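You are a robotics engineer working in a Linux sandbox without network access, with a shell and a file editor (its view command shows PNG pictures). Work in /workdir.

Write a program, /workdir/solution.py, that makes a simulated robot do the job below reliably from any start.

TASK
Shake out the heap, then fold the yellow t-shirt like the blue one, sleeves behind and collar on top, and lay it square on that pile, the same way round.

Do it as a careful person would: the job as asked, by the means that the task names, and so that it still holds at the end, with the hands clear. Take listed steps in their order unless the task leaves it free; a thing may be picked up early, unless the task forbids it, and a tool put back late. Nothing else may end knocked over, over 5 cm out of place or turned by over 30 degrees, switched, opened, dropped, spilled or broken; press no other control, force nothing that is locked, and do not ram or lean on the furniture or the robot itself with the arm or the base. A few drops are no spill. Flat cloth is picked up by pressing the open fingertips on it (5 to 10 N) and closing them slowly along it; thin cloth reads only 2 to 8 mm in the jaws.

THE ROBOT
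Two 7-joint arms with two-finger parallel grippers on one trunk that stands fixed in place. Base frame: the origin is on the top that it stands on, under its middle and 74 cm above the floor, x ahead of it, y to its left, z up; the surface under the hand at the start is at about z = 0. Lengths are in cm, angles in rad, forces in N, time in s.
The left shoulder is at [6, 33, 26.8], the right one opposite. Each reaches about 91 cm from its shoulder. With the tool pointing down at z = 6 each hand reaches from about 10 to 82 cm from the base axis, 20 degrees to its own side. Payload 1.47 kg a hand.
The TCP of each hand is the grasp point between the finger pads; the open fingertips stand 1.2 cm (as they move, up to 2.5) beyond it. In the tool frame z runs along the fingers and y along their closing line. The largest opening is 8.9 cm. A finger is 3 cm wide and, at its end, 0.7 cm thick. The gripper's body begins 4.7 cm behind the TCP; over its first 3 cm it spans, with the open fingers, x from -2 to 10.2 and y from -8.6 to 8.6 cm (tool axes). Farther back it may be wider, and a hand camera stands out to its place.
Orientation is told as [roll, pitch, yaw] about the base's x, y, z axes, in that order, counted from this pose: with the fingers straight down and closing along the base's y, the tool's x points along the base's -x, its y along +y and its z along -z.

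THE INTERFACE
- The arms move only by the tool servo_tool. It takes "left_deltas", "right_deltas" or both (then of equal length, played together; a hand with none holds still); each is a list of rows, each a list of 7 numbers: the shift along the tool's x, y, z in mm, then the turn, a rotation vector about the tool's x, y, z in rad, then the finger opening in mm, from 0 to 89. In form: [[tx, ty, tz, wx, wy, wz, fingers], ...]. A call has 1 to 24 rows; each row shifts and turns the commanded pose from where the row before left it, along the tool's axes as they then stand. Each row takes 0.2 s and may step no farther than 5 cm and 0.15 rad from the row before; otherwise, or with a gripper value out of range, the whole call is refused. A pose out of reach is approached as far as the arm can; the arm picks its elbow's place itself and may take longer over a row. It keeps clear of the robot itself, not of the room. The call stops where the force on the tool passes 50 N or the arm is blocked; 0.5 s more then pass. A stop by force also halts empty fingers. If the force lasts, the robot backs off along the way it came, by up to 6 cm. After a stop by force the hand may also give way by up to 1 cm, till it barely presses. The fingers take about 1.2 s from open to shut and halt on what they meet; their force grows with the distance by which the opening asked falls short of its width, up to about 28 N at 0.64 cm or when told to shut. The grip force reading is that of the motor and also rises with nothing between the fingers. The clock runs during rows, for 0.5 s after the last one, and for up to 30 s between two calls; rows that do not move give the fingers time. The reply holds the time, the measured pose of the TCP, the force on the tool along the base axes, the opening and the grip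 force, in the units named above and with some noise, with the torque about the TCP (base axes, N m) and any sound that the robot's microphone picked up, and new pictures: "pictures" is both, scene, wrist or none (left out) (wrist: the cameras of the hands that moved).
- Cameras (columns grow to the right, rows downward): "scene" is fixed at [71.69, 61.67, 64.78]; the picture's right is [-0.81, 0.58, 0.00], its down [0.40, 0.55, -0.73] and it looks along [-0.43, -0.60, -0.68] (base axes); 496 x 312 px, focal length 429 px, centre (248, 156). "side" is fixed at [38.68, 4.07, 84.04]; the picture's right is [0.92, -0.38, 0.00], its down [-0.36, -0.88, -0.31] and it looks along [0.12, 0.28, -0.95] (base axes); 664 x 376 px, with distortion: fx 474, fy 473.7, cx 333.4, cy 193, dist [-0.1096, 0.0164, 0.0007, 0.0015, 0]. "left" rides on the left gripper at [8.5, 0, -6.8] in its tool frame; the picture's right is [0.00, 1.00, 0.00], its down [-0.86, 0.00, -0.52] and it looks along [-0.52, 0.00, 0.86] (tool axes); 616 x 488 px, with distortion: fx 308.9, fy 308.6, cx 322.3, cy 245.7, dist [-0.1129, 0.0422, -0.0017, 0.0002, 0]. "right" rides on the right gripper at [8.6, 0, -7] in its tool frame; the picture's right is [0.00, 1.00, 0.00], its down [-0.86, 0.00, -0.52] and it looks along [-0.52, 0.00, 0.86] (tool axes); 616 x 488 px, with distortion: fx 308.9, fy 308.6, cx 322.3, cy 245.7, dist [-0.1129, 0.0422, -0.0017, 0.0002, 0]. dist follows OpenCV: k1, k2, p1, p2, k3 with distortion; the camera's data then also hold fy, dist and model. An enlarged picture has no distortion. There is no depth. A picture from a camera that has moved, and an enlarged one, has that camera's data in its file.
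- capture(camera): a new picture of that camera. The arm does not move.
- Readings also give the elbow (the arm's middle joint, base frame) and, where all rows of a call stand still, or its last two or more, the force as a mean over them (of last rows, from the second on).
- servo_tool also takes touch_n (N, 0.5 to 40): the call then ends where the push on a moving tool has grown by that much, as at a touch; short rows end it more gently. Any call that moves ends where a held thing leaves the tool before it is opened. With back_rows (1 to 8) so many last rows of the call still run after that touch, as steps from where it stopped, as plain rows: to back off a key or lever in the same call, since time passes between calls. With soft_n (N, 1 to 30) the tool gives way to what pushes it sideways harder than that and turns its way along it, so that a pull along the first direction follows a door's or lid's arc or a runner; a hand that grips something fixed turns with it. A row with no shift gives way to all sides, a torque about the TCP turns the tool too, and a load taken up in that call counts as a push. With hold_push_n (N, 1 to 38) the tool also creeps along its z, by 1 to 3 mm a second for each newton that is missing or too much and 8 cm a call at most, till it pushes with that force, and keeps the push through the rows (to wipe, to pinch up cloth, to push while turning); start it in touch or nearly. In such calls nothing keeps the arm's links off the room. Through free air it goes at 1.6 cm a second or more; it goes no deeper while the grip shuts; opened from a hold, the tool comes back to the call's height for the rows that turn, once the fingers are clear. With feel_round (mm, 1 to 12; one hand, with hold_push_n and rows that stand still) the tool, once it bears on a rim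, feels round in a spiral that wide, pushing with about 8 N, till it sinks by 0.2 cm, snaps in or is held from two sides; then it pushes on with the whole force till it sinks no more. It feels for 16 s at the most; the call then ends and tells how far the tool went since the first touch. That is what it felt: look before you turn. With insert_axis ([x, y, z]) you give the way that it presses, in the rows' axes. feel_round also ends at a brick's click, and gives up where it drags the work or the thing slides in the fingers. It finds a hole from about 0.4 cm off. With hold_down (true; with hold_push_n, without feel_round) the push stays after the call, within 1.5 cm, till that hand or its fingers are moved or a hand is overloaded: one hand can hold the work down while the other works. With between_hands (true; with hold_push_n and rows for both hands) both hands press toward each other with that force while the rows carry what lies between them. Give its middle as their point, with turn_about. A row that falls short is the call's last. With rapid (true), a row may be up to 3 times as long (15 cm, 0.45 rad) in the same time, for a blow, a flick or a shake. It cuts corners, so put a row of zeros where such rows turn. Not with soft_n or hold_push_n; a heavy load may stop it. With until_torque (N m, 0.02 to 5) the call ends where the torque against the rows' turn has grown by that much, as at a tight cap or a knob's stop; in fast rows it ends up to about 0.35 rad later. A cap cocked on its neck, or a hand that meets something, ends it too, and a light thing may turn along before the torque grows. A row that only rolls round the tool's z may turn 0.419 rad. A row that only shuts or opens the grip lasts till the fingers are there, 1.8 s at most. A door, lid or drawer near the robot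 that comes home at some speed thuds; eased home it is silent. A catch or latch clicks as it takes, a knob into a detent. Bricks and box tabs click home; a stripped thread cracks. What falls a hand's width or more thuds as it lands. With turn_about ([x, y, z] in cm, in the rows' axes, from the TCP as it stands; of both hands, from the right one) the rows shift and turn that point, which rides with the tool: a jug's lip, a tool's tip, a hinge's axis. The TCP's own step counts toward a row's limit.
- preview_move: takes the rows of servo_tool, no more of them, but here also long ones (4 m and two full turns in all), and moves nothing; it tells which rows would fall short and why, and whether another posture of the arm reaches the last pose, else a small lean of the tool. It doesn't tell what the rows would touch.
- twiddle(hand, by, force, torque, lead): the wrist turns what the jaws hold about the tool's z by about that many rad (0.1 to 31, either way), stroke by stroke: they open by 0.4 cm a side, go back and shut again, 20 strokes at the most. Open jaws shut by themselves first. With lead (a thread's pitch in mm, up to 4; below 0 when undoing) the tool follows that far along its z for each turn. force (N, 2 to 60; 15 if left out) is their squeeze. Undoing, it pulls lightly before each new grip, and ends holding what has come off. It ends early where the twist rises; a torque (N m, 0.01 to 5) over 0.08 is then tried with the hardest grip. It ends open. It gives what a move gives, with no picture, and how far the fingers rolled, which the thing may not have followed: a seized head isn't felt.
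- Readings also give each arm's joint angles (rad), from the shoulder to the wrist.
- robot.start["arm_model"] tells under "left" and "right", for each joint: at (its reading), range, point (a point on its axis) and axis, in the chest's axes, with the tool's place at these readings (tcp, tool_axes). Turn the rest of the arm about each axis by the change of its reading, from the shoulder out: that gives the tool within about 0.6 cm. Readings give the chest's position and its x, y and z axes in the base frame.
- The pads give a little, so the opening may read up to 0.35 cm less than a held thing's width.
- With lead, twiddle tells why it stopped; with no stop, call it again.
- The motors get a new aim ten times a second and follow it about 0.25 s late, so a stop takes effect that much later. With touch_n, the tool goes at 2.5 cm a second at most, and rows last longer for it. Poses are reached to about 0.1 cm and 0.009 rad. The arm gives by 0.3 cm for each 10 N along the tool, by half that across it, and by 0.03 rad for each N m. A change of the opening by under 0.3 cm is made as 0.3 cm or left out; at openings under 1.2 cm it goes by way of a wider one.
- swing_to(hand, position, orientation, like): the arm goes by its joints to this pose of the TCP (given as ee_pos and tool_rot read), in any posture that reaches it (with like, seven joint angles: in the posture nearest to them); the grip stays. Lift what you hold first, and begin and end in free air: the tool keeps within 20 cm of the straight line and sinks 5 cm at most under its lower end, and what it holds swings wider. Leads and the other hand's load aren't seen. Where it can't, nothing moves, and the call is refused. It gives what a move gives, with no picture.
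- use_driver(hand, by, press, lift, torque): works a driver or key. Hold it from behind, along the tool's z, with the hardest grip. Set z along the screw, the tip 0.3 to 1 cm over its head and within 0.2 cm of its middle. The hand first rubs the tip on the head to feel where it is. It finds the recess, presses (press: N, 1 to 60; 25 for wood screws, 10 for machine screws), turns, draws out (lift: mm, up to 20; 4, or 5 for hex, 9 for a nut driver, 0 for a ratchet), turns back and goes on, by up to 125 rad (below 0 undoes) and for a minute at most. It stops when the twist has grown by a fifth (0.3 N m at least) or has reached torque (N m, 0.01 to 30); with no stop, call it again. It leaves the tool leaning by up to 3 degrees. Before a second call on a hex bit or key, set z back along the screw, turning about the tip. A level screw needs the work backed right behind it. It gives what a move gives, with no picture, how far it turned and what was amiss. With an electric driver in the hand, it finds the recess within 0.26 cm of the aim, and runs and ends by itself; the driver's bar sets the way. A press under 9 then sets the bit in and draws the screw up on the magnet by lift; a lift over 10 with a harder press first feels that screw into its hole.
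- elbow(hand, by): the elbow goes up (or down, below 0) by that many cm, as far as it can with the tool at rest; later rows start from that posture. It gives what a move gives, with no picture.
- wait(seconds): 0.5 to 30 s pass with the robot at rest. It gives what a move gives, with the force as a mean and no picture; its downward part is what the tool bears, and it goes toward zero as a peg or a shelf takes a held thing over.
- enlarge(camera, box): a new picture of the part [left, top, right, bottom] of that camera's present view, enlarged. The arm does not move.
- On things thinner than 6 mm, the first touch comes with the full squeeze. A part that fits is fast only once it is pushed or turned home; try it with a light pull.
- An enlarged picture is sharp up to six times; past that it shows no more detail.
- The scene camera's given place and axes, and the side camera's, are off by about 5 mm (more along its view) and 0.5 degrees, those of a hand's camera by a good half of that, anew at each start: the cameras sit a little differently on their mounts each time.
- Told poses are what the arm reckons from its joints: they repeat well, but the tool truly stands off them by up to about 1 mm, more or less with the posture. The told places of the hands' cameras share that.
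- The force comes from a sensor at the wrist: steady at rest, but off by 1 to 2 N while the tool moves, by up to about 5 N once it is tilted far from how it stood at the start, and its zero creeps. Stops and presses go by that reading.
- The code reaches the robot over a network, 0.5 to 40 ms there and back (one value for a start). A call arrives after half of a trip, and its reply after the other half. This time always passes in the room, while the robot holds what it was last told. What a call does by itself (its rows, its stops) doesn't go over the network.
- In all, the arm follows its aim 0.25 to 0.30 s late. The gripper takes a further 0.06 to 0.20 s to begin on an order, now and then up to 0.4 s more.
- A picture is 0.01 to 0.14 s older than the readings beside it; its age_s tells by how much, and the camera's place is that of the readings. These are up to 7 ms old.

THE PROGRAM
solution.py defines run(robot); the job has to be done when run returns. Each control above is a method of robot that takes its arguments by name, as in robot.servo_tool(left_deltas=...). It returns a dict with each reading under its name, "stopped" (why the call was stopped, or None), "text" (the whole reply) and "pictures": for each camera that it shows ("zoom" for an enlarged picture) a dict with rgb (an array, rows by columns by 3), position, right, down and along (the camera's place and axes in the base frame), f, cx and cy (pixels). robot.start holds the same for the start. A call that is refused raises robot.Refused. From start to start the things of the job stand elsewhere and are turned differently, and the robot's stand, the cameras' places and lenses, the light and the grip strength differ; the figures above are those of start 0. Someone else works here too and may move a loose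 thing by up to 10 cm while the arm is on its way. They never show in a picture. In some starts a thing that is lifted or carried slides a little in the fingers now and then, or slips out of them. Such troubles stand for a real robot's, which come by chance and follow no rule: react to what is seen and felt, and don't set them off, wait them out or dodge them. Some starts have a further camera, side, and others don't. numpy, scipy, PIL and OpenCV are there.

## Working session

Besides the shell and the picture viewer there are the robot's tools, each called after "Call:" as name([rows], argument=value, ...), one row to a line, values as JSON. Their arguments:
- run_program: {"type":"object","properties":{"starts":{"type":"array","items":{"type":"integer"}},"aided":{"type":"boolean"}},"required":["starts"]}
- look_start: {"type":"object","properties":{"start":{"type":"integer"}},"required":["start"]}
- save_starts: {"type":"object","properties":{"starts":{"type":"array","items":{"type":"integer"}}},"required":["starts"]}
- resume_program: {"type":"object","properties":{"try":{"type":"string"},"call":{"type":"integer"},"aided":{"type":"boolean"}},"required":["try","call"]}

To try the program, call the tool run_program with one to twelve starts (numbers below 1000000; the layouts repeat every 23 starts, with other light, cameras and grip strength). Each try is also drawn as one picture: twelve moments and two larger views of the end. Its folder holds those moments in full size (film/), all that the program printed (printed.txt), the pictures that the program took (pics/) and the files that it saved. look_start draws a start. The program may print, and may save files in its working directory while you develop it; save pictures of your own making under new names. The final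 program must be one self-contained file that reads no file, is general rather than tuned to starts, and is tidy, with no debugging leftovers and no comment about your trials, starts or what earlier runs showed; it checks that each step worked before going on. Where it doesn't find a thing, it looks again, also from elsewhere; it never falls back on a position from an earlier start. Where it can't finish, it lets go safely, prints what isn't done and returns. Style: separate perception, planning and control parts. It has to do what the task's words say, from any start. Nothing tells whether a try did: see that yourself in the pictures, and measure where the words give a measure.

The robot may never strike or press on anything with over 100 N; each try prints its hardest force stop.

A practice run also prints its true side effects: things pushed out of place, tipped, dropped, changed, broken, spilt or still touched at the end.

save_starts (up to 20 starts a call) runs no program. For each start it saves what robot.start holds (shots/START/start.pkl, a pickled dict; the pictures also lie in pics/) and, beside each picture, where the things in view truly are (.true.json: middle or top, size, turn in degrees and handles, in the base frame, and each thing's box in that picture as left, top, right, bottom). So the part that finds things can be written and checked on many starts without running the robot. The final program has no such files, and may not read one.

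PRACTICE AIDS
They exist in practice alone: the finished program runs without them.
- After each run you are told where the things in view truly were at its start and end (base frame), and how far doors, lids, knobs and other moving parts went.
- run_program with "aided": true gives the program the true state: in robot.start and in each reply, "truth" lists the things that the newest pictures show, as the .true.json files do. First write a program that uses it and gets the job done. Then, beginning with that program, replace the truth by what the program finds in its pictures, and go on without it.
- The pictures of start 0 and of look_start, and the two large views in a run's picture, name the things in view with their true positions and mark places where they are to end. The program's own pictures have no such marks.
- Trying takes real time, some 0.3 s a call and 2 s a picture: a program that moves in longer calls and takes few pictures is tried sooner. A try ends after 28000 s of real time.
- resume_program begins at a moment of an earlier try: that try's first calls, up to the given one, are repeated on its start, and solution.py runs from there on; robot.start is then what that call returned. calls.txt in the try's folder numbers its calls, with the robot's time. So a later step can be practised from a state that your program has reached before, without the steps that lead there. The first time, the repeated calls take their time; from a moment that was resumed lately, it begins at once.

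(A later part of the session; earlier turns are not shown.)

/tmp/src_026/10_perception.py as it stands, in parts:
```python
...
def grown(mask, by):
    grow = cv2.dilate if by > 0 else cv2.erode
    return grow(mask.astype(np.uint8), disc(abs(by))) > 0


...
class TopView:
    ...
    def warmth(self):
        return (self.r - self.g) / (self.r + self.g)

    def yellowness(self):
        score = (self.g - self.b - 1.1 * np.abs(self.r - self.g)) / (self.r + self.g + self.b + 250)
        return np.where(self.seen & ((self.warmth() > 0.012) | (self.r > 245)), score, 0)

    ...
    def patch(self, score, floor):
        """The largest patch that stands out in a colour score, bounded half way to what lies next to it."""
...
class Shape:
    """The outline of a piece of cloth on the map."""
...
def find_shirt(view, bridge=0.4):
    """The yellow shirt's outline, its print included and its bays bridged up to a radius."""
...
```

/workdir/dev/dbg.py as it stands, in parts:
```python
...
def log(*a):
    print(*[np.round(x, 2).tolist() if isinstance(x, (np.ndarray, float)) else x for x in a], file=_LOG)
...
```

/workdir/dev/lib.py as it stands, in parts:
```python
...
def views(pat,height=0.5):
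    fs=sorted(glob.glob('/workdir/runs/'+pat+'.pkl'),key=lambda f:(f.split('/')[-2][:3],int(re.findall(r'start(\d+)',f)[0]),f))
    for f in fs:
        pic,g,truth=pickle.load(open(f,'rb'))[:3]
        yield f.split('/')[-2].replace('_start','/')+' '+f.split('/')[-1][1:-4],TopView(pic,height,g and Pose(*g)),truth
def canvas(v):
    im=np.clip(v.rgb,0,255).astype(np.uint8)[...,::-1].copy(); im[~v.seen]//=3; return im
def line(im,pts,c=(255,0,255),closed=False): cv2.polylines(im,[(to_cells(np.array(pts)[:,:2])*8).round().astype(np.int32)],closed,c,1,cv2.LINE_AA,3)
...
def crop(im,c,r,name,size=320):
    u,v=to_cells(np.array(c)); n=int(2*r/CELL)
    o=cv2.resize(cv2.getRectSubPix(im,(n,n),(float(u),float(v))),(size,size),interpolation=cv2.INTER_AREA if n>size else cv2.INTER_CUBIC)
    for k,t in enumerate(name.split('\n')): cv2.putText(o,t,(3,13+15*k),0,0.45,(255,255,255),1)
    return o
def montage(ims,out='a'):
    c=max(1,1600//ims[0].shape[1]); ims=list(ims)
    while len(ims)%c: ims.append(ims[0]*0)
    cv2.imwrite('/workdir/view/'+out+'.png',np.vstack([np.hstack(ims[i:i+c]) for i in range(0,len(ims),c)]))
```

```bash
cd /workdir && cat dev/zoom.py; ls runs/026_start72 | grep png | head -30; grep -n "==\|STOP\|REFUSED\|!" runs/026_start72/log.txt | cut -c1-200 | head -90
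```

```text
"""python3 dev/zoom.py size radius 'RUN/start/view[@x,y]' ...  raw picture crops with the pinches that follow"""
import sys,ast; sys.path.insert(0,'/workdir/dev')
from lib import *
size,r=int(sys.argv[1]),float(sys.argv[2]); ims=[]
def fine(pic,c,r,size,h=0.5):
    g=np.linspace(r,-r,size); P=np.dstack([np.repeat((c[0]+g)[:,None],size,1),np.repeat((c[1]+g)[None],size,0),np.full((size,size),h)])
    return cv2.remap(pic['rgb'],project(pic,P).astype(np.float32),None,cv2.INTER_CUBIC)[...,::-1].copy()
for a in sys.argv[3:]:
    a,_,c=a.partition('@'); run,st,k=a.split('/')
    d=glob.glob(f'/workdir/runs/{run}_start{st}')[0]; f=glob.glob(f'{d}/v{int(k):02d}_*.pkl')[0]
    pic,g,truth=pickle.load(open(f,'rb'))[:3]
    if c: c=np.array([float(v) for v in c.split(',')])
    else:
        o=find_shirt(TopView(pic,2.0,g and Pose(*g))).outline; c=(o.min(0)+o.max(0))/2
    im=fine(pic,c,r,size,6.0 if c[1]<-25 else 1.5 if r<20 else 0.5); px=lambda p:tuple(int(v) for v in ((c[1]+r-p[1])*size/2/r,(c[0]+r-p[0])*size/2/r))
    L=open(d+'/log.txt').read().split(f'== look {int(k)} ')[1].split('== look')[0]
    for m in re.finditer(r'== pinch (\w+) (\[.*?\]) (\[.*?\])',L):
        e,i=np.array(ast.literal_eval(m[2])),np.array(ast.literal_eval(m[3])); cv2.arrowedLine(im,px(e),px(e+2.5*i),(0,0,255),1,cv2.LINE_AA)
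    if truth:
        for t,m in zip('HHSSN',truth['own_corners']+[truth['neck']]): cv2.circle(im,px(m),3,(255,0,0),-1)
    cv2.putText(im,a,(3,13),0,0.45,(255,255,255),1); ims.append(im)
montage(ims)
film.png
v01_look.png
v02_look.png
v03_look.png
v04_look.png
v05_look.png
v06_look.png
v07_look.png
v08_look.png
v09_look.png
v10_look.png
v11_look.png
v12_look.png
5:== find_pile
10:     ! right hand out of reach, approached as far as the arm can: row 1
14:     ! right hand out of reach, approached as far as the arm can: row 1
19:== look 1 top None area 299.68 print 0.04 w 20.81 l 15.56 m 8.48 rise [-0.96, -0.3] hem [66.75, 22.04]
20:== spread_by_tips
21:== pinch left [56.0, 31.59] [0.09, -1.0] facing 0.09
22:== pinch right [60.38, 7.47] [0.33, 0.95] facing -0.33
28:== spread 34.44 53.82
31:#22 servo 12 {'touch_n': 2.5} t=44.6 w=239 l p 29.6,24.9,38.3 F -0.2,-2.2,-0.3 w 0.19 g 28 q 0.7,-0.8,-0.2,2.2,-0.1,1.7,0.3 | r p 30.1,-24.8,38.8 F -0.3,2.3,-0.4 w 0.19 g 28 q 0.4,-0.7,-0.0,2.2,-0.
38:== look 2 top None area 1046.88 print 44.0 w 33.64 l 30.72 m 2.53 rise [0.99, 0.11] hem [30.22, -2.12]
39:== spread_by_apex
40:== spread_by_tips
41:== pinch left [30.01, 12.6] [0.81, -0.58] facing -2.19
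42:== pinch right [57.6, -25.33] [-0.16, 0.99] facing 0.16
45:     ! left hand out of reach, approached as far as the arm can: row 1
49:== spread 34.44 53.82
51:#35 servo 13 {'touch_n': 2.5} t=77.0 w=506 l p 30.0,25.5,38.6 F 0.1,-2.1,-0.4 w 0.26 g 28 q 1.0,-0.8,-0.4,2.2,-0.3,1.7,-2.2 | r p 29.8,-25.4,38.6 F -0.3,2.3,-0.3 w 0.29 g 28 q 0.6,-0.7,-0.2,2.2,-0.
59:     ! right hand out of reach, approached as far as the arm can: row 1
61:== look 3 top None area 1053.64 print 66.68 w 28.91 l 45.18 m 5.91 rise [0.28, -0.96] hem [40.91, 18.25]
62:== spread_by_apex
63:== spread_by_tips
64:== pinch left [28.61, 12.4] [0.86, -0.51] facing -2.11
65:== pinch right [57.79, -24.59] [-0.63, 0.77] facing 0.68
69:     ! left hand out of reach, approached as far as the arm can: row 1
73:== spread 34.44 53.82
75:#51 servo 13 {'touch_n': 2.5} t=115.0 w=788 l p 29.8,24.3,38.7 F -0.2,-2.4,-0.4 w 0.26 g 27 q 1.2,-0.9,-0.4,2.2,-0.3,1.8,-1.9 | r p 29.8,-24.3,38.5 F 0.1,2.7,-0.2 w 0.32 g 28 q 0.3,-0.7,0.0,2.2,0.0
83:     ! left hand out of reach, approached as far as the arm can: row 1
85:== look 4 top None area 1093.52 print 72.4 w 34.48 l 30.29 m 3.19 rise [0.99, 0.14] hem [29.21, -1.56]
86:== spread_by_apex
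87:== spread_by_tips
88:== pinch left [28.47, 13.59] [0.75, -0.66] facing 0.84
89:== pinch right [59.14, -22.8] [-0.93, 0.36] facing 1.2
92:     ! left hand out of reach, approached as far as the arm can: row 1
95:     ! left hand out of reach, approached as far as the arm can: row 1
98:== spread 34.44 53.82
100:#67 servo 12 {'touch_n': 2.5} t=151.5 w=1042 l p 29.6,24.2,38.8 F 0.1,-2.2,-0.4 w 0.26 g 28 q 2.6,0.9,-2.7,2.2,0.4,1.8,0.0 | r p 29.9,-24.2,38.7 F 0.0,2.1,-0.3 w 0.38 g 28 q 0.7,-0.7,-0.2,2.2,-0.1
107:     ! left hand out of reach, approached as far as the arm can: row 1
109:     ! right hand out of reach, approached as far as the arm can: row 1
111:== look 5 top None area 574.24 print 7.8 w 22.21 l 38.52 m 11.42 rise [0.38, -0.93] hem [46.25, 11.75]
112:== spread_by_apex
113:== spread_by_tail
114:== pinch left [37.46, 8.6] [0.83, -0.56] facing -2.16
117:     ! left hand out of reach, approached as far as the arm can: row 1
120:     ! left hand out of reach, approached as far as the arm can: row 1
124:== trail left
130:     ! right hand out of reach, approached as far as the arm can: row 1
132:== pinch right [39.4, -18.4] [-0.1, 0.99] facing 0.1
138:== spread 34.44 53.82
140:#95 servo 15 {'touch_n': 2.5} t=220.3 w=1800 l p 29.9,22.7,38.9 F 0.2,-1.6,-0.2 w 0.48 g 6 q 1.3,-0.8,-0.5,2.2,-0.3,1.8,-0.7 | r p 29.7,-22.5,38.4 F -0.3,1.8,-0.2 w 0.32 g 28 q 0.4,-0.7,0.0,2.2,0.
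147:     ! left hand out of reach, approached as far as the arm can: row 1
149:== look 6 top None area 1051.2 print 40.08 w 33.7 l 28.59 m 2.05 rise [1.0, 0.06] hem [30.3, 3.54]
150:== spread_by_hem
151:== pinch left [30.4, 18.12] [1.0, 0.06] facing -1.51
152:== pinch right [30.22, -11.05] [1.0, 0.06] facing 1.63
155:     ! left hand out of reach, approached as far as the arm can: row 1
158:     ! left hand out of reach, approached as far as the arm can: row 1
162:== spread 41.05 31.77
164:#111 servo 4 {'touch_n': 2.5} t=257.1 w=2010 l p 30.0,15.7,45.2 F 0.0,-2.2,-0.4 w 0.29 g 28 q 2.6,0.8,-2.5,1.8,0.4,1.9,-1.4 | r p 30.1,-15.8,45.0 F 0.2,2.5,0.0 w 0.26 g 28 q 0.9,-0.5,-0.2,1.9,-0.1
171:     ! left hand out of reach, approached as far as the arm can: row 1
173:     ! right hand out of reach, approached as far as the arm can: row 1
175:== look 7 top None area 1459.0 print 21.48 w 31.54 l 42.82 m 2.12 rise [-1.0, 0.08] hem [59.77, -1.45]
176:== turn_round
177:== pinch left [59.41, 12.09] [-1.0, 0.08] facing 1.49
178:== pinch right [59.41, -14.93] [-1.0, 0.08] facing 1.49
181:     ! left hand out of reach, approached as far as the arm can: row 1
184:     ! left hand out of reach, approached as far as the arm can: row 1
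192:     ! left hand out of reach, approached as far as the arm can: row 5 (row 5: joint 1 at its end (1 is at the shoulder); short by 1.2 cm and 0.0 rad)
194:     ! left hand out of reach, approached as far as the arm can: row 1 (row 1: joint 1 at its end (1 is at the shoulder); short by 1.2 cm and 0.0 rad)
196:     ! left hand out of reach, approached as far as the arm can: row 1 (row 1: joint 1 at its end (1 is at the shoulder); short by 3.1 cm and 0.0 rad)
197:== trouble in turn_round an arm cannot follow its path
198:== let_go
202:     ! left hand out of reach, approached as far as the arm can: row 2 (row 2: joint 1 at its end (1 is at the shoulder); short by 2.4 cm and 0.0 rad)
204:     ! left hand out of reach, approached as far as the arm can: row 1 (row 1: joint 1 at its end (1 is at the shoulder); short by 3.6 cm and 0.017 rad)
206:     ! left hand out of reach, approached as far as the arm can: row 1 (row 1: joint 1 at its end (1 is at the shoulder); short by 3.7 cm and 0.017 rad)
209:     ! left hand out of reach, approached as far as the arm can: row 1
211:== look 8 top None area 583.4 print 0.0 w 29.79 l 16.88 m 7.94 rise [-0.16, 0.99] hem [35.25, -7.41]
212:== spread_by_tail
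213:== pinch left [12.21, 0.01] [0.81, 0.58] facing -0.95
219:== trail left
225:     ! right hand out of reach, approached as far as the arm can: row 1
227:== pinch right [34.2, -22.94] [0.43, 0.9] facing -0.45
233:== spread 34.44 53.82
235:#158 servo 10 {'touch_n': 2.5} t=363.9 w=2536 l p 30.1,26.0,38.9 F -0.1,-2.3,-0.1 w 0.29 g 27 q 1.0,-0.8,-0.4,2.2,-0.3,1.8,-0.8 | r p 29.9,-26.2,38.5 F -0.1,2.2,-0.4 w 0.26 g 28 q 0.2,-0.7,0.0,2.2
242:     ! left hand out of reach, approached as far as the arm can: row 1
244:== look 9 top None area 882.68 print 1.72 w 26.45 l 41.15 m 13.37 rise [0.27, 0.96] hem [43.75, -15.37]
245:== spread_by_apex
246:== spread_by_tips
247:== pinch left [59.33, 25.13] [-0.63, -0.77] facing -0.68
248:== pinch right [32.26, -12.6] [0.81, 0.59] facing 2.21
251:     ! left hand out of reach, approached as far as the arm can: row 1
```

```bash
cd /workdir && python3 dev/zoom.py 400 32 $(for k in 1 2 3 4 5 6 7 8 9 10 11 12; do echo 026/72/$k; done); grep -n "== look" runs/026_start72/log.txt | tail -4
```

```text
244:== look 9 top None area 882.68 print 1.72 w 26.45 l 41.15 m 13.37 rise [0.27, 0.96] hem [43.75, -15.37]
272:== look 10 top None area 1080.32 print 37.36 w 34.15 l 30.07 m 2.76 rise [1.0, 0.08] hem [30.4, -1.17]
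299:== look 11 top None area 845.92 print 31.88 w 26.32 l 43.0 m 7.77 rise [0.28, -0.96] hem [43.8, 16.71]
321:== look 12 top None area 1088.12 print 69.4 w 34.59 l 30.03 m 2.82 rise [0.99, 0.14] hem [30.7, 0.06]
```

View /workdir/view/a.png

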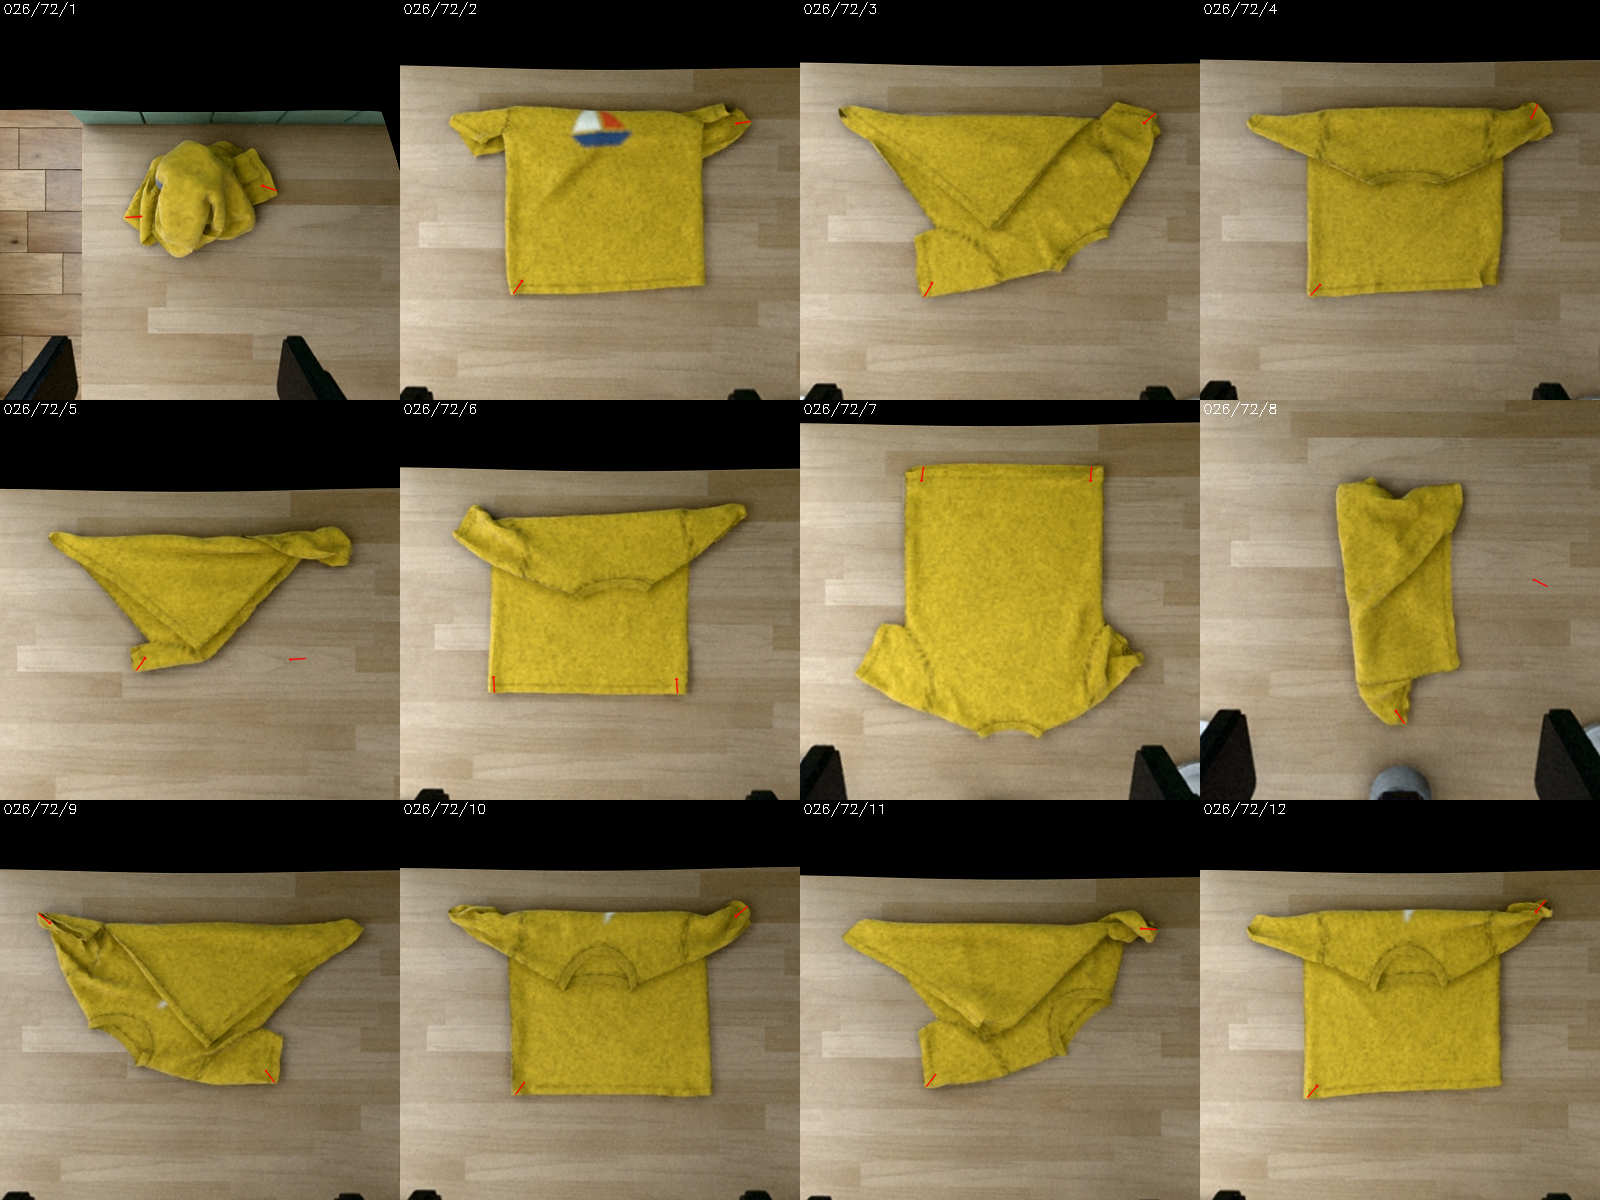

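```bash
cd /workdir && cat > dev/ol.py <<'E'
import sys; sys.path.insert(0,'/workdir/dev')
from lib import *
ims=[]
for pat in sys.argv[1:]:
  for name,v,t in views(pat):
    s=find_shirt(v)
    im=canvas(v); line(im,s.outline)
    y=v.patch(v.yellowness(),0.06); line(im,Shape(y,v).outline,(255,255,0))
    ims.append(crop(im,s.centre,32,name+'\npr %.0f'%s.printed,400))
    ring=grown(y,5)&~grown(y,2)&v.seen
    print(name,'table rgb',np.median(v.rgb[ring],0),'warmth pct',np.percentile(v.warmth()[ring],[2,10,50,90]).round(3),'b/g',np.percentile((v.b/v.g)[ring],[2,50,98]).round(2),'shirt',np.median(v.rgb[y],0))
montage(ims)
E
python3 dev/ol.py '026_start72/v0[2467]*' '026_start72/v1[02]*' '026_start67/v0[23]*'
```

```text
026/72 02_look table rgb [146.6001   130.24854  103.438965] warmth pct [0.031 0.038 0.054 0.076] b/g [0.62 0.81 0.89] shirt [176.21094 152.5625   33.28125]
026/72 04_look table rgb [131.85938 116.96875  92.6875 ] warmth pct [0.033 0.039 0.055 0.074] b/g [0.62 0.8  0.89] shirt [156.92285  135.5127    28.600586]
026/72 06_look table rgb [151.9707  135.4873  108.72461] warmth pct [0.032 0.037 0.052 0.07 ] b/g [0.62 0.81 0.89] shirt [180.65332 156.56494  35.375  ]
026/72 07_look table rgb [155.71484 138.8003  111.06348] warmth pct [0.035 0.04  0.053 0.067] b/g [0.66 0.81 0.88] shirt [190.       164.96875   38.632812]
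026/72 10_look table rgb [136.      121.21094  96.46875] warmth pct [0.033 0.038 0.053 0.076] b/g [0.61 0.81 0.88] shirt [159.03125 137.42432  28.72168]
026/72 12_look table rgb [146.9458  130.63818 104.27344] warmth pct [0.033 0.037 0.053 0.073] b/g [0.6  0.81 0.89] shirt [176.04492  152.45361   33.509277]
026/67 02_look table rgb [169.72461 139.48047 101.80859] warmth pct [0.078 0.083 0.093 0.105] b/g [0.59 0.74 0.79] shirt [198.81055  159.38184   31.854492]
026/67 03_look table rgb [165.4375  135.82227  99.1875 ] warmth pct [0.081 0.084 0.094 0.104] b/g [0.61 0.74 0.79] shirt [191.50879  153.1543    29.332031]
```

View /workdir/view/a.png

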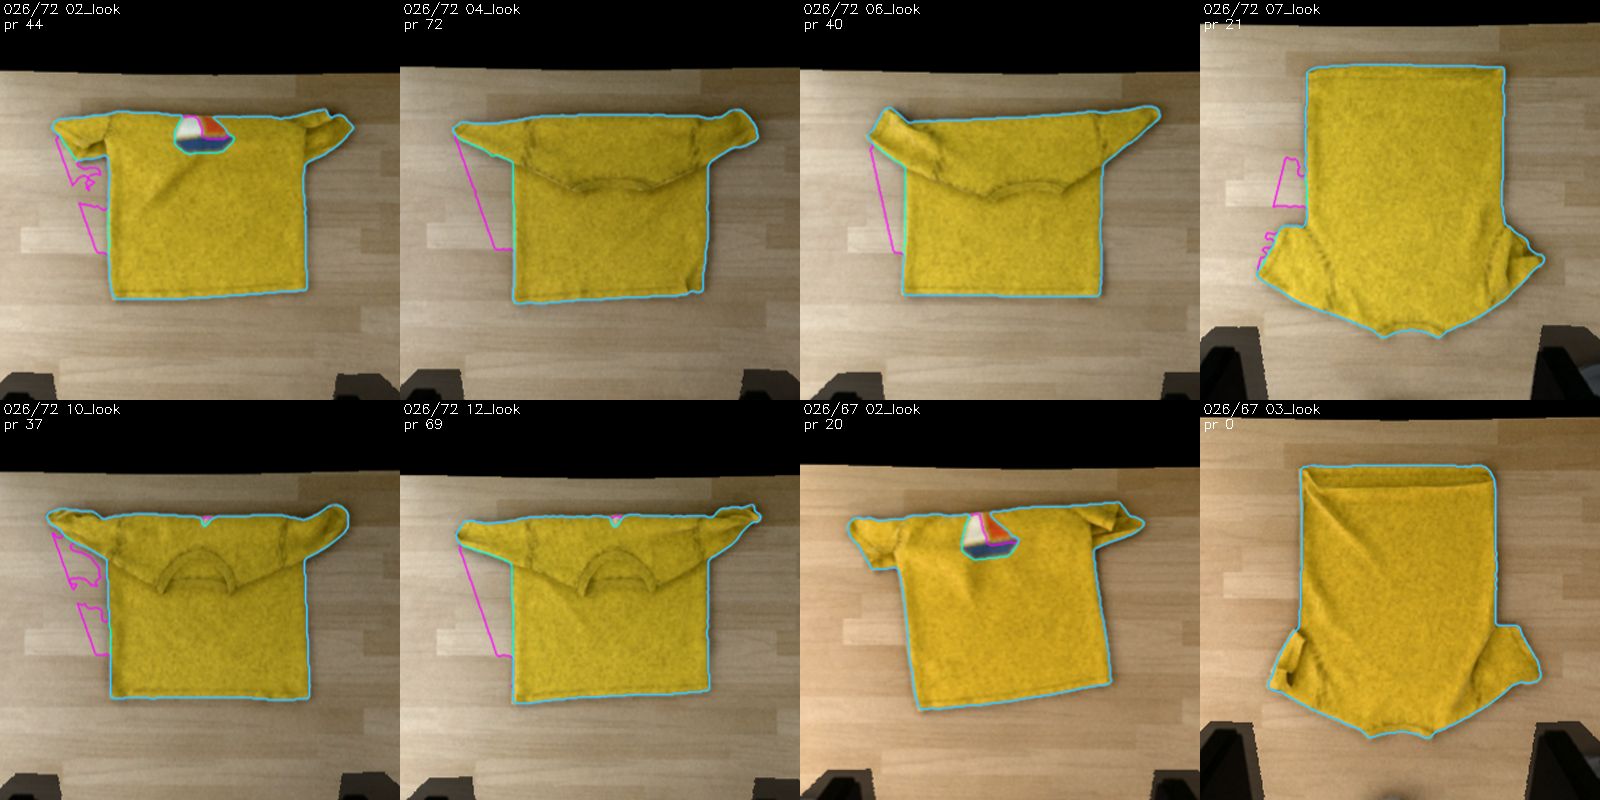

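```bash
cd /workdir && sed -n '88,100p;150,210p' runs/026_start72/log.txt | grep "^#" | sed -E 's/F [^ ]+ //g; s/ g [0-9]+//g' | cut -c1-210; ls shots | wc -l
```

```text
#60 servo 9  t=137.2 w=919 l p 28.8,20.4,23.3 w 4.83 q 2.6,1.1,-2.4,2.6,0.6,1.5,0.7 | r p 48.0,-29.6,23.4 w 4.83 q 0.6,-0.2,-0.5,2.2,-0.1,1.1,-1.1 
#61 elbow 0 {'hand': 'left', 'by': 30.0} t=138.3 w=920 l p 28.8,20.3,23.3 w 4.83 q 3.0,0.9,-2.6,2.6,0.4,1.3,0.9 
#62 servo 5  t=139.9 w=923 l p 28.6,13.3,10.6 w 4.83 q 2.7,0.8,-2.0,2.7,0.9,1.1,0.9 | r p 58.8,-22.7,10.6 w 4.83 q 0.6,0.4,-0.4,1.9,0.2,0.9,-1.1 
#63 elbow 0 {'hand': 'left', 'by': 30.0} t=141.1 w=924 l p 28.7,13.3,10.7 w 4.83 q 3.1,0.5,-2.3,2.8,0.6,0.8,1.1 
#64 servo 5  t=142.7 w=933 l p 28.7,13.3,2.6 w 4.83 q 2.6,0.3,-1.8,2.8,0.6,0.5,1.1 | r p 58.8,-22.6,2.8 w 4.86 q 0.5,0.6,-0.4,2.0,0.3,0.7,-1.2 
#65 servo 7 {'hold_push_n': 7.0} t=145.6 w=965 l p 30.7,11.6,2.6 w 0.26 q 2.3,0.2,-1.5,2.7,0.5,0.4,1.2 | r p 56.7,-21.8,2.9 w 0.38 q 0.6,0.5,-0.4,2.0,0.3,0.6,-1.2 
#66 servo 14  t=149.2 w=1016 l p 29.7,20.9,38.7 w 0.26 q 2.6,0.9,-2.6,2.1,0.4,1.8,0.1 | r p 29.9,-21.0,38.6 w 0.38 q 0.7,-0.7,-0.1,2.2,-0.1,1.7,0.0 
#67 servo 12 {'touch_n': 2.5} t=151.5 w=1042 l p 29.6,24.2,38.8 w 0.26 q 2.6,0.9,-2.7,2.2,0.4,1.8,0.0 | r p 29.9,-24.2,38.7 w 0.38 q 0.7,-0.7,-0.2,2.2,-0.1,1.7,-0.0 STOP stopped in row 9 (left hand): the force 
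#103 servo 13  t=242.4 w=1920 l p 30.5,25.2,23.3 w 4.29 q 2.6,1.0,-2.5,2.6,0.5,1.4,-1.7 | r p 30.4,-18.1,23.3 w 4.29 q 0.8,-0.7,-0.2,2.6,-0.2,1.2,-0.9 
#104 elbow 0 {'hand': 'left', 'by': 30.0} t=243.6 w=1922 l p 30.5,25.2,23.3 w 4.29 q 3.0,0.8,-2.8,2.7,0.3,1.3,-1.5 
#105 servo 4  t=245.0 w=1924 l p 30.6,18.1,10.7 w 4.29 q 2.8,0.7,-2.2,2.8,0.7,0.9,-1.5 | r p 30.4,-11.0,10.6 w 4.29 q 0.9,-0.3,-0.2,2.7,-0.1,0.7,-0.8 
#106 elbow 0 {'hand': 'left', 'by': 30.0} t=246.0 w=1925 l p 30.6,18.1,10.7 w 4.29 q 3.0,0.6,-2.4,2.8,0.5,0.8,-1.3 
#107 servo 6  t=247.8 w=1933 l p 30.6,18.1,2.7 w 4.29 q 2.6,0.3,-1.9,2.9,0.6,0.4,-1.4 | r p 30.3,-11.0,2.7 w 4.29 q 1.0,-0.0,-0.2,2.8,0.0,0.4,-0.9 
#108 servo 7 {'hold_push_n': 7.0} t=249.8 w=1948 l p 32.9,18.1,2.6 w 0.32 q 2.4,0.2,-1.8,2.8,0.4,0.4,-1.3 | r p 32.5,-10.8,2.7 w 0.32 q 0.9,0.0,-0.2,2.7,0.0,0.4,-1.0 
#109 servo 3  t=252.2 w=1971 l p 32.9,18.1,2.7 w 0.29 q 2.5,0.2,-1.8,2.8,0.4,0.4,-1.3 | r p 32.5,-10.7,2.8 w 0.26 q 0.9,0.0,-0.2,2.7,0.0,0.4,-1.0 
#110 servo 12  t=255.2 w=2000 l p 29.9,14.3,45.2 w 0.29 q 2.6,0.7,-2.5,1.8,0.4,1.9,-1.3 | r p 30.1,-14.3,45.0 w 0.26 q 0.9,-0.5,-0.1,1.8,-0.1,1.8,-0.9 
#111 servo 4 {'touch_n': 2.5} t=257.1 w=2010 l p 30.0,15.7,45.2 w 0.29 q 2.6,0.8,-2.5,1.8,0.4,1.9,-1.4 | r p 30.1,-15.8,45.0 w 0.26 q 0.9,-0.5,-0.2,1.9,-0.1,1.8,-0.9 STOP stopped in row 4 (right hand): the forc
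#112 servo 10 {'rapid': True} t=259.7 w=2026 l p 30.0,15.7,45.2 w 0.29 q 2.6,0.8,-2.5,1.8,0.4,1.9,-1.4 | r p 30.2,-15.8,45.0 w 0.29 q 0.9,-0.5,-0.2,1.9,-0.1,1.8,-0.9 
#113 servo 21  t=264.7 w=2064 l p 56.5,15.5,3.2 w 0.29 q 1.3,0.9,-1.1,1.9,1.0,1.0,-1.8 | r p 56.4,-15.6,3.2 w 0.29 q 0.6,0.5,-0.3,2.0,0.3,0.7,-1.5 
#114 servo 1  t=265.9 w=2073 l p 56.5,15.5,3.2 w 1.47 q 1.3,0.9,-1.1,1.9,1.0,1.0,-1.8 | r p 56.3,-15.6,3.1 w 1.47 q 0.6,0.5,-0.3,2.0,0.3,0.7,-1.5 
#115 servo 7  t=267.9 w=2085 l p 60.8,15.4,9.6 w 3.39 q 1.3,0.9,-1.2,1.8,1.0,1.0,-1.8 | r p 60.6,-15.5,9.6 w 3.36 q 0.7,0.5,-0.4,1.9,0.2,0.7,-1.5 
#116 servo 22  t=273.7 w=2091 l p 33.7,0.1,45.0 w 8.83 q 2.2,1.1,-2.3,1.7,0.8,1.9,0.1 | r p 31.0,-37.8,28.2 w 8.90 q 0.6,-0.9,-0.5,2.5,-0.4,1.5,0.3 
#117 elbow 0 {'hand': 'left', 'by': 30.0} t=275.2 w=2094 l p 33.7,0.1,44.9 w 8.83 q 2.9,0.5,-2.3,1.7,0.2,1.5,0.7 
#118 elbow 0 {'hand': 'right', 'by': 30.0} t=276.4 w=2095 r p 31.0,-37.8,28.2 w 8.90 q 0.1,-0.8,-0.2,2.5,-0.2,1.4,0.0 
#119 pic left
#120 servo 12  t=280.0 w=2101 l p 48.0,18.9,23.2 w 4.32 q 2.0,0.4,-1.9,2.1,0.5,1.2,1.5 | r p 48.0,-21.9,23.4 w 4.32 q 0.6,-0.1,-0.4,2.1,-0.0,1.1,-1.2 
#121 elbow 0 {'hand': 'left', 'by': 30.0} t=281.0 w=2102 l p 48.0,18.9,23.2 w 4.32 q 2.2,0.3,-2.0,2.1,0.3,1.1,1.6 
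#122 servo 5  t=283.5 w=2104 l p 59.3,12.2,10.7 w 4.32 q 2.8,-0.7,-2.2,1.7,-0.6,1.0,2.3 | r p 59.3,-15.0,10.8 w 4.32 q 0.6,0.5,-0.3,1.8,0.2,0.9,-1.3 
#123 elbow 0 {'hand': 'left', 'by': 30.0} t=284.5 w=2105 l p 59.3,12.2,10.6 w 4.32 q 2.9,-0.6,-2.4,1.7,-0.5,1.0,2.2 
#124 servo 6  t=286.3 w=2111 l p 59.3,12.1,2.7 w 4.35 q 2.8,-0.8,-2.3,1.8,-0.8,0.9,2.3 | r p 59.2,-14.9,2.6 w 4.32 q 0.6,0.6,-0.3,1.9,0.2,0.7,-1.3 
#125 servo 7 {'hold_push_n': 7.0} t=288.9 w=2127 l p 57.4,12.2,2.6 w 0.35 q 2.8,-0.8,-2.3,1.9,-0.8,0.9,2.4 | r p 57.3,-14.7,2.7 w 0.38 q 0.6,0.6,-0.3,1.9,0.2,0.7,-1.3 
#126 servo 3  t=296.1 w=2177 l p 57.4,12.2,2.7 w 0.32 q 2.8,-0.8,-2.3,1.9,-0.8,0.9,2.4 | r p 57.3,-14.7,2.7 w 0.35 q 0.6,0.5,-0.3,1.9,0.2,0.7,-1.3 
#127 servo 24  t=301.6 w=2208 l p 43.7,2.0,43.2 w 0.29 q 2.6,-0.3,-1.6,1.4,-0.4,1.7,0.9 | r p 17.9,2.0,43.1 w 0.35 q 0.5,-0.4,0.5,1.8,0.2,1.7,1.0 
#128 servo 13  t=305.2 w=2232 l p 48.9,-7.1,3.1 w 0.29 q 3.1,-1.1,-2.0,1.7,-1.0,1.1,1.3 | r p 23.1,-6.9,3.1 w 0.35 q 0.4,-0.1,0.6,2.8,0.1,0.4,0.9 
#129 servo 1  t=306.4 w=2241 l p 48.9,-7.1,3.2 w 1.47 q 3.1,-1.1,-2.0,1.7,-1.0,1.1,1.3 | r p 23.1,-6.9,3.1 w 1.57 q 0.4,-0.1,0.6,2.8,0.1,0.4,0.9 
#130 servo 7  t=308.0 w=2250 l p 49.0,-10.5,3.4 w 2.59 q 3.1,-1.5,-1.6,1.5,-1.5,1.6,1.4 | r p 23.2,-11.4,3.4 w 2.56 q 0.5,-0.2,0.5,2.9,0.3,0.4,0.7 
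#131 servo 3  t=308.7 w=2255 l p 49.0,-10.5,3.4 w 2.59 q 3.1,-1.5,-1.6,1.5,-1.5,1.6,1.4 | r p 23.1,-11.4,3.4 w 2.56 q 0.5,-0.2,0.5,2.9,0.3,0.4,0.7 
#132 servo 2  t=310.1 w=2260 l p 49.0,-10.5,3.4 w 3.39 q 3.1,-1.5,-1.6,1.5,-1.5,1.6,1.4 | r p 23.1,-11.5,6.4 w 3.36 q 0.5,-0.4,0.5,2.9,0.3,0.6,0.7 
#133 servo 1  t=311.3 w=2262 l p 49.0,-10.5,3.4 w 4.00 q 3.1,-1.5,-1.6,1.5,-1.5,1.6,1.4 | r p 23.1,-11.5,6.4 w 3.97 q 0.5,-0.4,0.5,2.9,0.3,0.6,0.7 
#134 servo 2  t=312.3 w=2264 l p 49.0,-10.5,3.4 w 4.00 q 3.1,-1.5,-1.6,1.5,-1.5,1.6,1.4 | r p 23.1,-11.5,6.4 w 3.97 q 0.5,-0.4,0.5,2.9,0.3,0.6,0.7 
#135 servo 4  t=313.3 w=2266 l p 49.0,-10.3,8.3 w 4.00 q 3.1,-1.4,-1.6,1.5,-1.4,1.5,1.4 | r p 23.1,-11.4,12.1 w 3.97 q 0.5,-0.6,0.4,2.9,0.3,0.8,0.7 
#136 servo 2  t=314.1 w=2267 l p 49.1,-10.3,9.8 w 4.00 q 3.1,-1.3,-1.6,1.5,-1.4,1.6,1.4 | r p 23.2,-11.5,15.2 w 3.97 q 0.5,-0.6,0.4,2.8,0.3,1.0,0.7 
#137 servo 1  t=314.8 w=2268 l p 49.2,-10.2,11.0 w 4.00 q 3.1,-1.3,-1.6,1.5,-1.3,1.5,1.4 | r p 23.1,-11.4,17.9 w 3.97 q 0.5,-0.7,0.4,2.7,0.3,1.1,0.7 
#138 servo 18  t=319.9 w=2274 l p 33.7,-0.0,44.9 w 8.90 q 2.5,-0.7,-0.9,1.7,-0.8,1.9,1.5 | r p 31.1,-37.9,28.3 w 8.90 q 0.1,-0.8,-0.2,2.5,-0.2,1.4,-0.0 
#139 elbow 0 {'hand': 'left', 'by': 30.0} t=321.7 w=2276 l p 33.7,-0.1,44.9 w 8.90 q 1.4,-0.2,-0.3,1.7,-0.3,1.5,1.1 
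#140 pic left
23
```

Call:
save_starts(starts=[1000,1001,1002,1003,1004,1005,1006,1007,1008,1009,1010,1011,1012,1013,1014,1015,1016,1017,1018,1019])

```text
shots/1000: start.pkl, pics/000_scene.true.json, pics/000_right.true.json, pics/000_left.true.json, pics/000_side.true.json
shots/1001: start.pkl, pics/000_scene.true.json, pics/000_right.true.json, pics/000_left.true.json, pics/000_side.true.json
shots/1002: start.pkl, pics/000_scene.true.json, pics/000_right.true.json, pics/000_left.true.json, pics/000_side.true.json
shots/1003: start.pkl, pics/000_scene.true.json, pics/000_right.true.json, pics/000_left.true.json, pics/000_side.true.json
shots/1004: start.pkl, pics/000_scene.true.json, pics/000_right.true.json, pics/000_left.true.json, pics/000_side.true.json
shots/1005: start.pkl, pics/000_scene.true.json, pics/000_right.true.json, pics/000_left.true.json, pics/000_side.true.json
shots/1006: start.pkl, pics/000_scene.true.json, pics/000_right.true.json, pics/000_left.true.json, pics/000_side.true.json
shots/1007: start.pkl, pics/000_scene.true.json, pics/000_right.true.json, pics/000_left.true.json, pics/000_side.true.json
shots/1008: start.pkl, pics/000_scene.true.json, pics/000_right.true.json, pics/000_left.true.json, pics/000_side.true.json
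shots/1009: start.pkl, pics/000_scene.true.json, pics/000_right.true.json, pics/000_left.true.json, pics/000_side.true.json
shots/1010: start.pkl, pics/000_scene.true.json, pics/000_right.true.json, pics/000_left.true.json, pics/000_side.true.json
shots/1011: start.pkl, pics/000_scene.true.json, pics/000_right.true.json, pics/000_left.true.json, pics/000_side.true.json
shots/1012: start.pkl, pics/000_scene.true.json, pics/000_right.true.json, pics/000_left.true.json, pics/000_side.true.json
shots/1013: start.pkl, pics/000_scene.true.json, pics/000_right.true.json, pics/000_left.true.json, pics/000_side.true.json
shots/1014: start.pkl, pics/000_scene.true.json, pics/000_right.true.json, pics/000_left.true.json, pics/000_side.true.json
shots/1015: start.pkl, pics/000_scene.true.json, pics/000_right.true.json, pics/000_left.true.json, pics/000_side.true.json
shots/1016: start.pkl, pics/000_scene.true.json, pics/000_right.true.json, pics/000_left.true.json, pics/000_side.true.json
shots/1017: start.pkl, pics/000_scene.true.json, pics/000_right.true.json, pics/000_left.true.json, pics/000_side.true.json
shots/1018: start.pkl, pics/000_scene.true.json, pics/000_right.true.json, pics/000_left.true.json, pics/000_side.true.json
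shots/1019: start.pkl, pics/000_scene.true.json, pics/000_right.true.json, pics/000_left.true.json, pics/000_side.true.json
```

```bash
cd /workdir && cat > dev/flips.py <<'E'
import sys,glob,re
for d in sorted(sum((glob.glob('/workdir/runs/%s_start*'%r) for r in sys.argv[1:]),[])):
    st={'l':False,'r':False}; out=[]; step=''
    for ln in open(d+'/log.txt'):
        if ln.startswith('== ') and not ln.startswith(('== look','== pinch')): step=ln[3:].split()[0]
        if ln.startswith('== look'): step='look'
        if 'REFUSED' in ln: out.append('REFUSED '+ln[:90])
        if not ln.startswith('#'): continue
        for m in re.finditer(r'([lr]) p (\S+) F \S+ w \S+ g \S+ q (\S+)',ln):
            q=[float(v) for v in m[3].split(',')]; f=abs(q[2])>1.5
            if f!=st[m[1]]: out.append('%s%s %s %s %s p %s q %s'%('+' if f else '-',m[1],ln.split()[0],ln.split()[1],step,m[2],m[3][:14]))
            st[m[1]]=f
    if out: print(d[-11:]); [print('   ',o) for o in out]
E
python3 dev/flips.py 025 026 | cut -c1-130
```

```text
025_start59
    +l #121 servo spread p 34.2,-0.0,44.9 q 2.3,0.9,-2.2,1
    -l #132 servo spread p 56.4,14.6,3.2 q 1.3,1.0,-1.2,1
    +l #135 servo spread p 34.5,0.1,45.1 q 2.2,1.1,-2.3,1
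    -l #151 servo look p 56.6,-15.9,10.9 q 1.1,1.1,-0.8,0
026_start71
    +l #34 servo spread p 55.9,23.3,3.2 q 2.4,-0.8,-2.1,
    -l #37 servo spread p 34.4,10.0,33.1 q 1.2,-0.5,-0.3,
026_start72
    +l #53 servo spread p 56.4,24.0,3.2 q 2.5,-0.7,-2.3,
    -l #65 servo spread_by_tips p 30.7,11.6,2.6 q 2.3,0.2,-1.5,2
    +l #66 servo spread p 29.7,20.9,38.7 q 2.6,0.9,-2.6,2
    -l #69 servo spread p 56.3,23.9,3.1 q 1.2,0.8,-1.1,2
    +l #72 servo spread p 33.8,0.0,44.9 q 2.4,0.9,-2.2,1
    -l #83 servo trail p 36.1,-8.5,57.0 q 1.7,-0.5,-0.6,
    +l #85 servo trail p 39.8,23.9,4.3 q 1.8,-0.2,-1.6,
    -l #94 servo spread p 29.9,19.5,38.8 q 1.3,-0.8,-0.4,
    +l #97 servo spread p 56.4,22.4,3.1 q 2.5,-0.7,-2.3,
    -l #113 servo spread p 56.5,15.5,3.2 q 1.3,0.9,-1.1,1
    +l #116 servo spread p 33.7,0.1,45.0 q 2.2,1.1,-2.3,1
    -l #138 servo let_go p 33.7,-0.0,44.9 q 2.5,-0.7,-0.9,
    +l #163 servo spread p 33.9,0.0,45.0 q 2.4,0.9,-2.2,1
    -l #176 servo spread p 56.4,23.6,3.2 q 1.2,0.8,-1.1,2
    +l #179 servo spread p 34.6,14.8,27.0 q 2.5,1.0,-2.3,2
    -l #189 servo spread_by_tips p 32.6,11.6,2.7 q 2.0,0.1,-1.3,2
    +l #194 servo spread p 56.3,24.6,3.2 q 2.2,-1.0,-1.9,
    -l #197 servo spread p 33.6,-0.0,44.8 q 1.9,-0.4,-0.7,
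```

Call:
save_starts(starts=[1020,1021,1022,1023,1024,1025,1026,1027,1028,1029,1030,1031,1032,1033,1034,1035,1036,1037,1038,1039])

```text
shots/1020: start.pkl, pics/000_scene.true.json, pics/000_right.true.json, pics/000_left.true.json, pics/000_side.true.json
shots/1021: start.pkl, pics/000_scene.true.json, pics/000_right.true.json, pics/000_left.true.json, pics/000_side.true.json
shots/1022: start.pkl, pics/000_scene.true.json, pics/000_right.true.json, pics/000_left.true.json, pics/000_side.true.json
shots/1023: start.pkl, pics/000_scene.true.json, pics/000_right.true.json, pics/000_left.true.json, pics/000_side.true.json
shots/1024: start.pkl, pics/000_scene.true.json, pics/000_right.true.json, pics/000_left.true.json, pics/000_side.true.json
shots/1025: start.pkl, pics/000_scene.true.json, pics/000_right.true.json, pics/000_left.true.json, pics/000_side.true.json
shots/1026: start.pkl, pics/000_scene.true.json, pics/000_right.true.json, pics/000_left.true.json, pics/000_side.true.json
shots/1027: start.pkl, pics/000_scene.true.json, pics/000_right.true.json, pics/000_left.true.json, pics/000_side.true.json
shots/1028: start.pkl, pics/000_scene.true.json, pics/000_right.true.json, pics/000_left.true.json, pics/000_side.true.json
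shots/1029: start.pkl, pics/000_scene.true.json, pics/000_right.true.json, pics/000_left.true.json, pics/000_side.true.json
shots/1030: start.pkl, pics/000_scene.true.json, pics/000_right.true.json, pics/000_left.true.json, pics/000_side.true.json
shots/1031: start.pkl, pics/000_scene.true.json, pics/000_right.true.json, pics/000_left.true.json, pics/000_side.true.json
shots/1032: start.pkl, pics/000_scene.true.json, pics/000_right.true.json, pics/000_left.true.json, pics/000_side.true.json
shots/1033: start.pkl, pics/000_scene.true.json, pics/000_right.true.json, pics/000_left.true.json, pics/000_side.true.json
shots/1034: start.pkl, pics/000_scene.true.json, pics/000_right.true.json, pics/000_left.true.json, pics/000_side.true.json
shots/1035: start.pkl, pics/000_scene.true.json, pics/000_right.true.json, pics/000_left.true.json, pics/000_side.true.json
shots/1036: start.pkl, pics/000_scene.true.json, pics/000_right.true.json, pics/000_left.true.json, pics/000_side.true.json
shots/1037: start.pkl, pics/000_scene.true.json, pics/000_right.true.json, pics/000_left.true.json, pics/000_side.true.json
shots/1038: start.pkl, pics/000_scene.true.json, pics/000_right.true.json, pics/000_left.true.json, pics/000_side.true.json
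shots/1039: start.pkl, pics/000_scene.true.json, pics/000_right.true.json, pics/000_left.true.json, pics/000_side.true.json
```

Call:
save_starts(starts=[1040,1041,1042,1043,1044,1045,1046,1047,1048,1049,1050,1051,1052,1053,1054,1055,1056,1057,1058,1059])

```text
shots/1040: start.pkl, pics/000_scene.true.json, pics/000_right.true.json, pics/000_left.true.json, pics/000_side.true.json
shots/1041: start.pkl, pics/000_scene.true.json, pics/000_right.true.json, pics/000_left.true.json, pics/000_side.true.json
shots/1042: start.pkl, pics/000_scene.true.json, pics/000_right.true.json, pics/000_left.true.json, pics/000_side.true.json
shots/1043: start.pkl, pics/000_scene.true.json, pics/000_right.true.json, pics/000_left.true.json, pics/000_side.true.json
shots/1044: start.pkl, pics/000_scene.true.json, pics/000_right.true.json, pics/000_left.true.json, pics/000_side.true.json
shots/1045: start.pkl, pics/000_scene.true.json, pics/000_right.true.json, pics/000_left.true.json, pics/000_side.true.json
shots/1046: start.pkl, pics/000_scene.true.json, pics/000_right.true.json, pics/000_left.true.json, pics/000_side.true.json
shots/1047: start.pkl, pics/000_scene.true.json, pics/000_right.true.json, pics/000_left.true.json, pics/000_side.true.json
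shots/1048: start.pkl, pics/000_scene.true.json, pics/000_right.true.json, pics/000_left.true.json, pics/000_side.true.json
shots/1049: start.pkl, pics/000_scene.true.json, pics/000_right.true.json, pics/000_left.true.json, pics/000_side.true.json
shots/1050: start.pkl, pics/000_scene.true.json, pics/000_right.true.json, pics/000_left.true.json, pics/000_side.true.json
shots/1051: start.pkl, pics/000_scene.true.json, pics/000_right.true.json, pics/000_left.true.json, pics/000_side.true.json
shots/1052: start.pkl, pics/000_scene.true.json, pics/000_right.true.json, pics/000_left.true.json, pics/000_side.true.json
shots/1053: start.pkl, pics/000_scene.true.json, pics/000_right.true.json, pics/000_left.true.json, pics/000_side.true.json
shots/1054: start.pkl, pics/000_scene.true.json, pics/000_right.true.json, pics/000_left.true.json, pics/000_side.true.json
shots/1055: start.pkl, pics/000_scene.true.json, pics/000_right.true.json, pics/000_left.true.json, pics/000_side.true.json
shots/1056: start.pkl, pics/000_scene.true.json, pics/000_right.true.json, pics/000_left.true.json, pics/000_side.true.json
shots/1057: start.pkl, pics/000_scene.true.json, pics/000_right.true.json, pics/000_left.true.json, pics/000_side.true.json
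shots/1058: start.pkl, pics/000_scene.true.json, pics/000_right.true.json, pics/000_left.true.json, pics/000_side.true.json
shots/1059: start.pkl, pics/000_scene.true.json, pics/000_right.true.json, pics/000_left.true.json, pics/000_side.true.json
```

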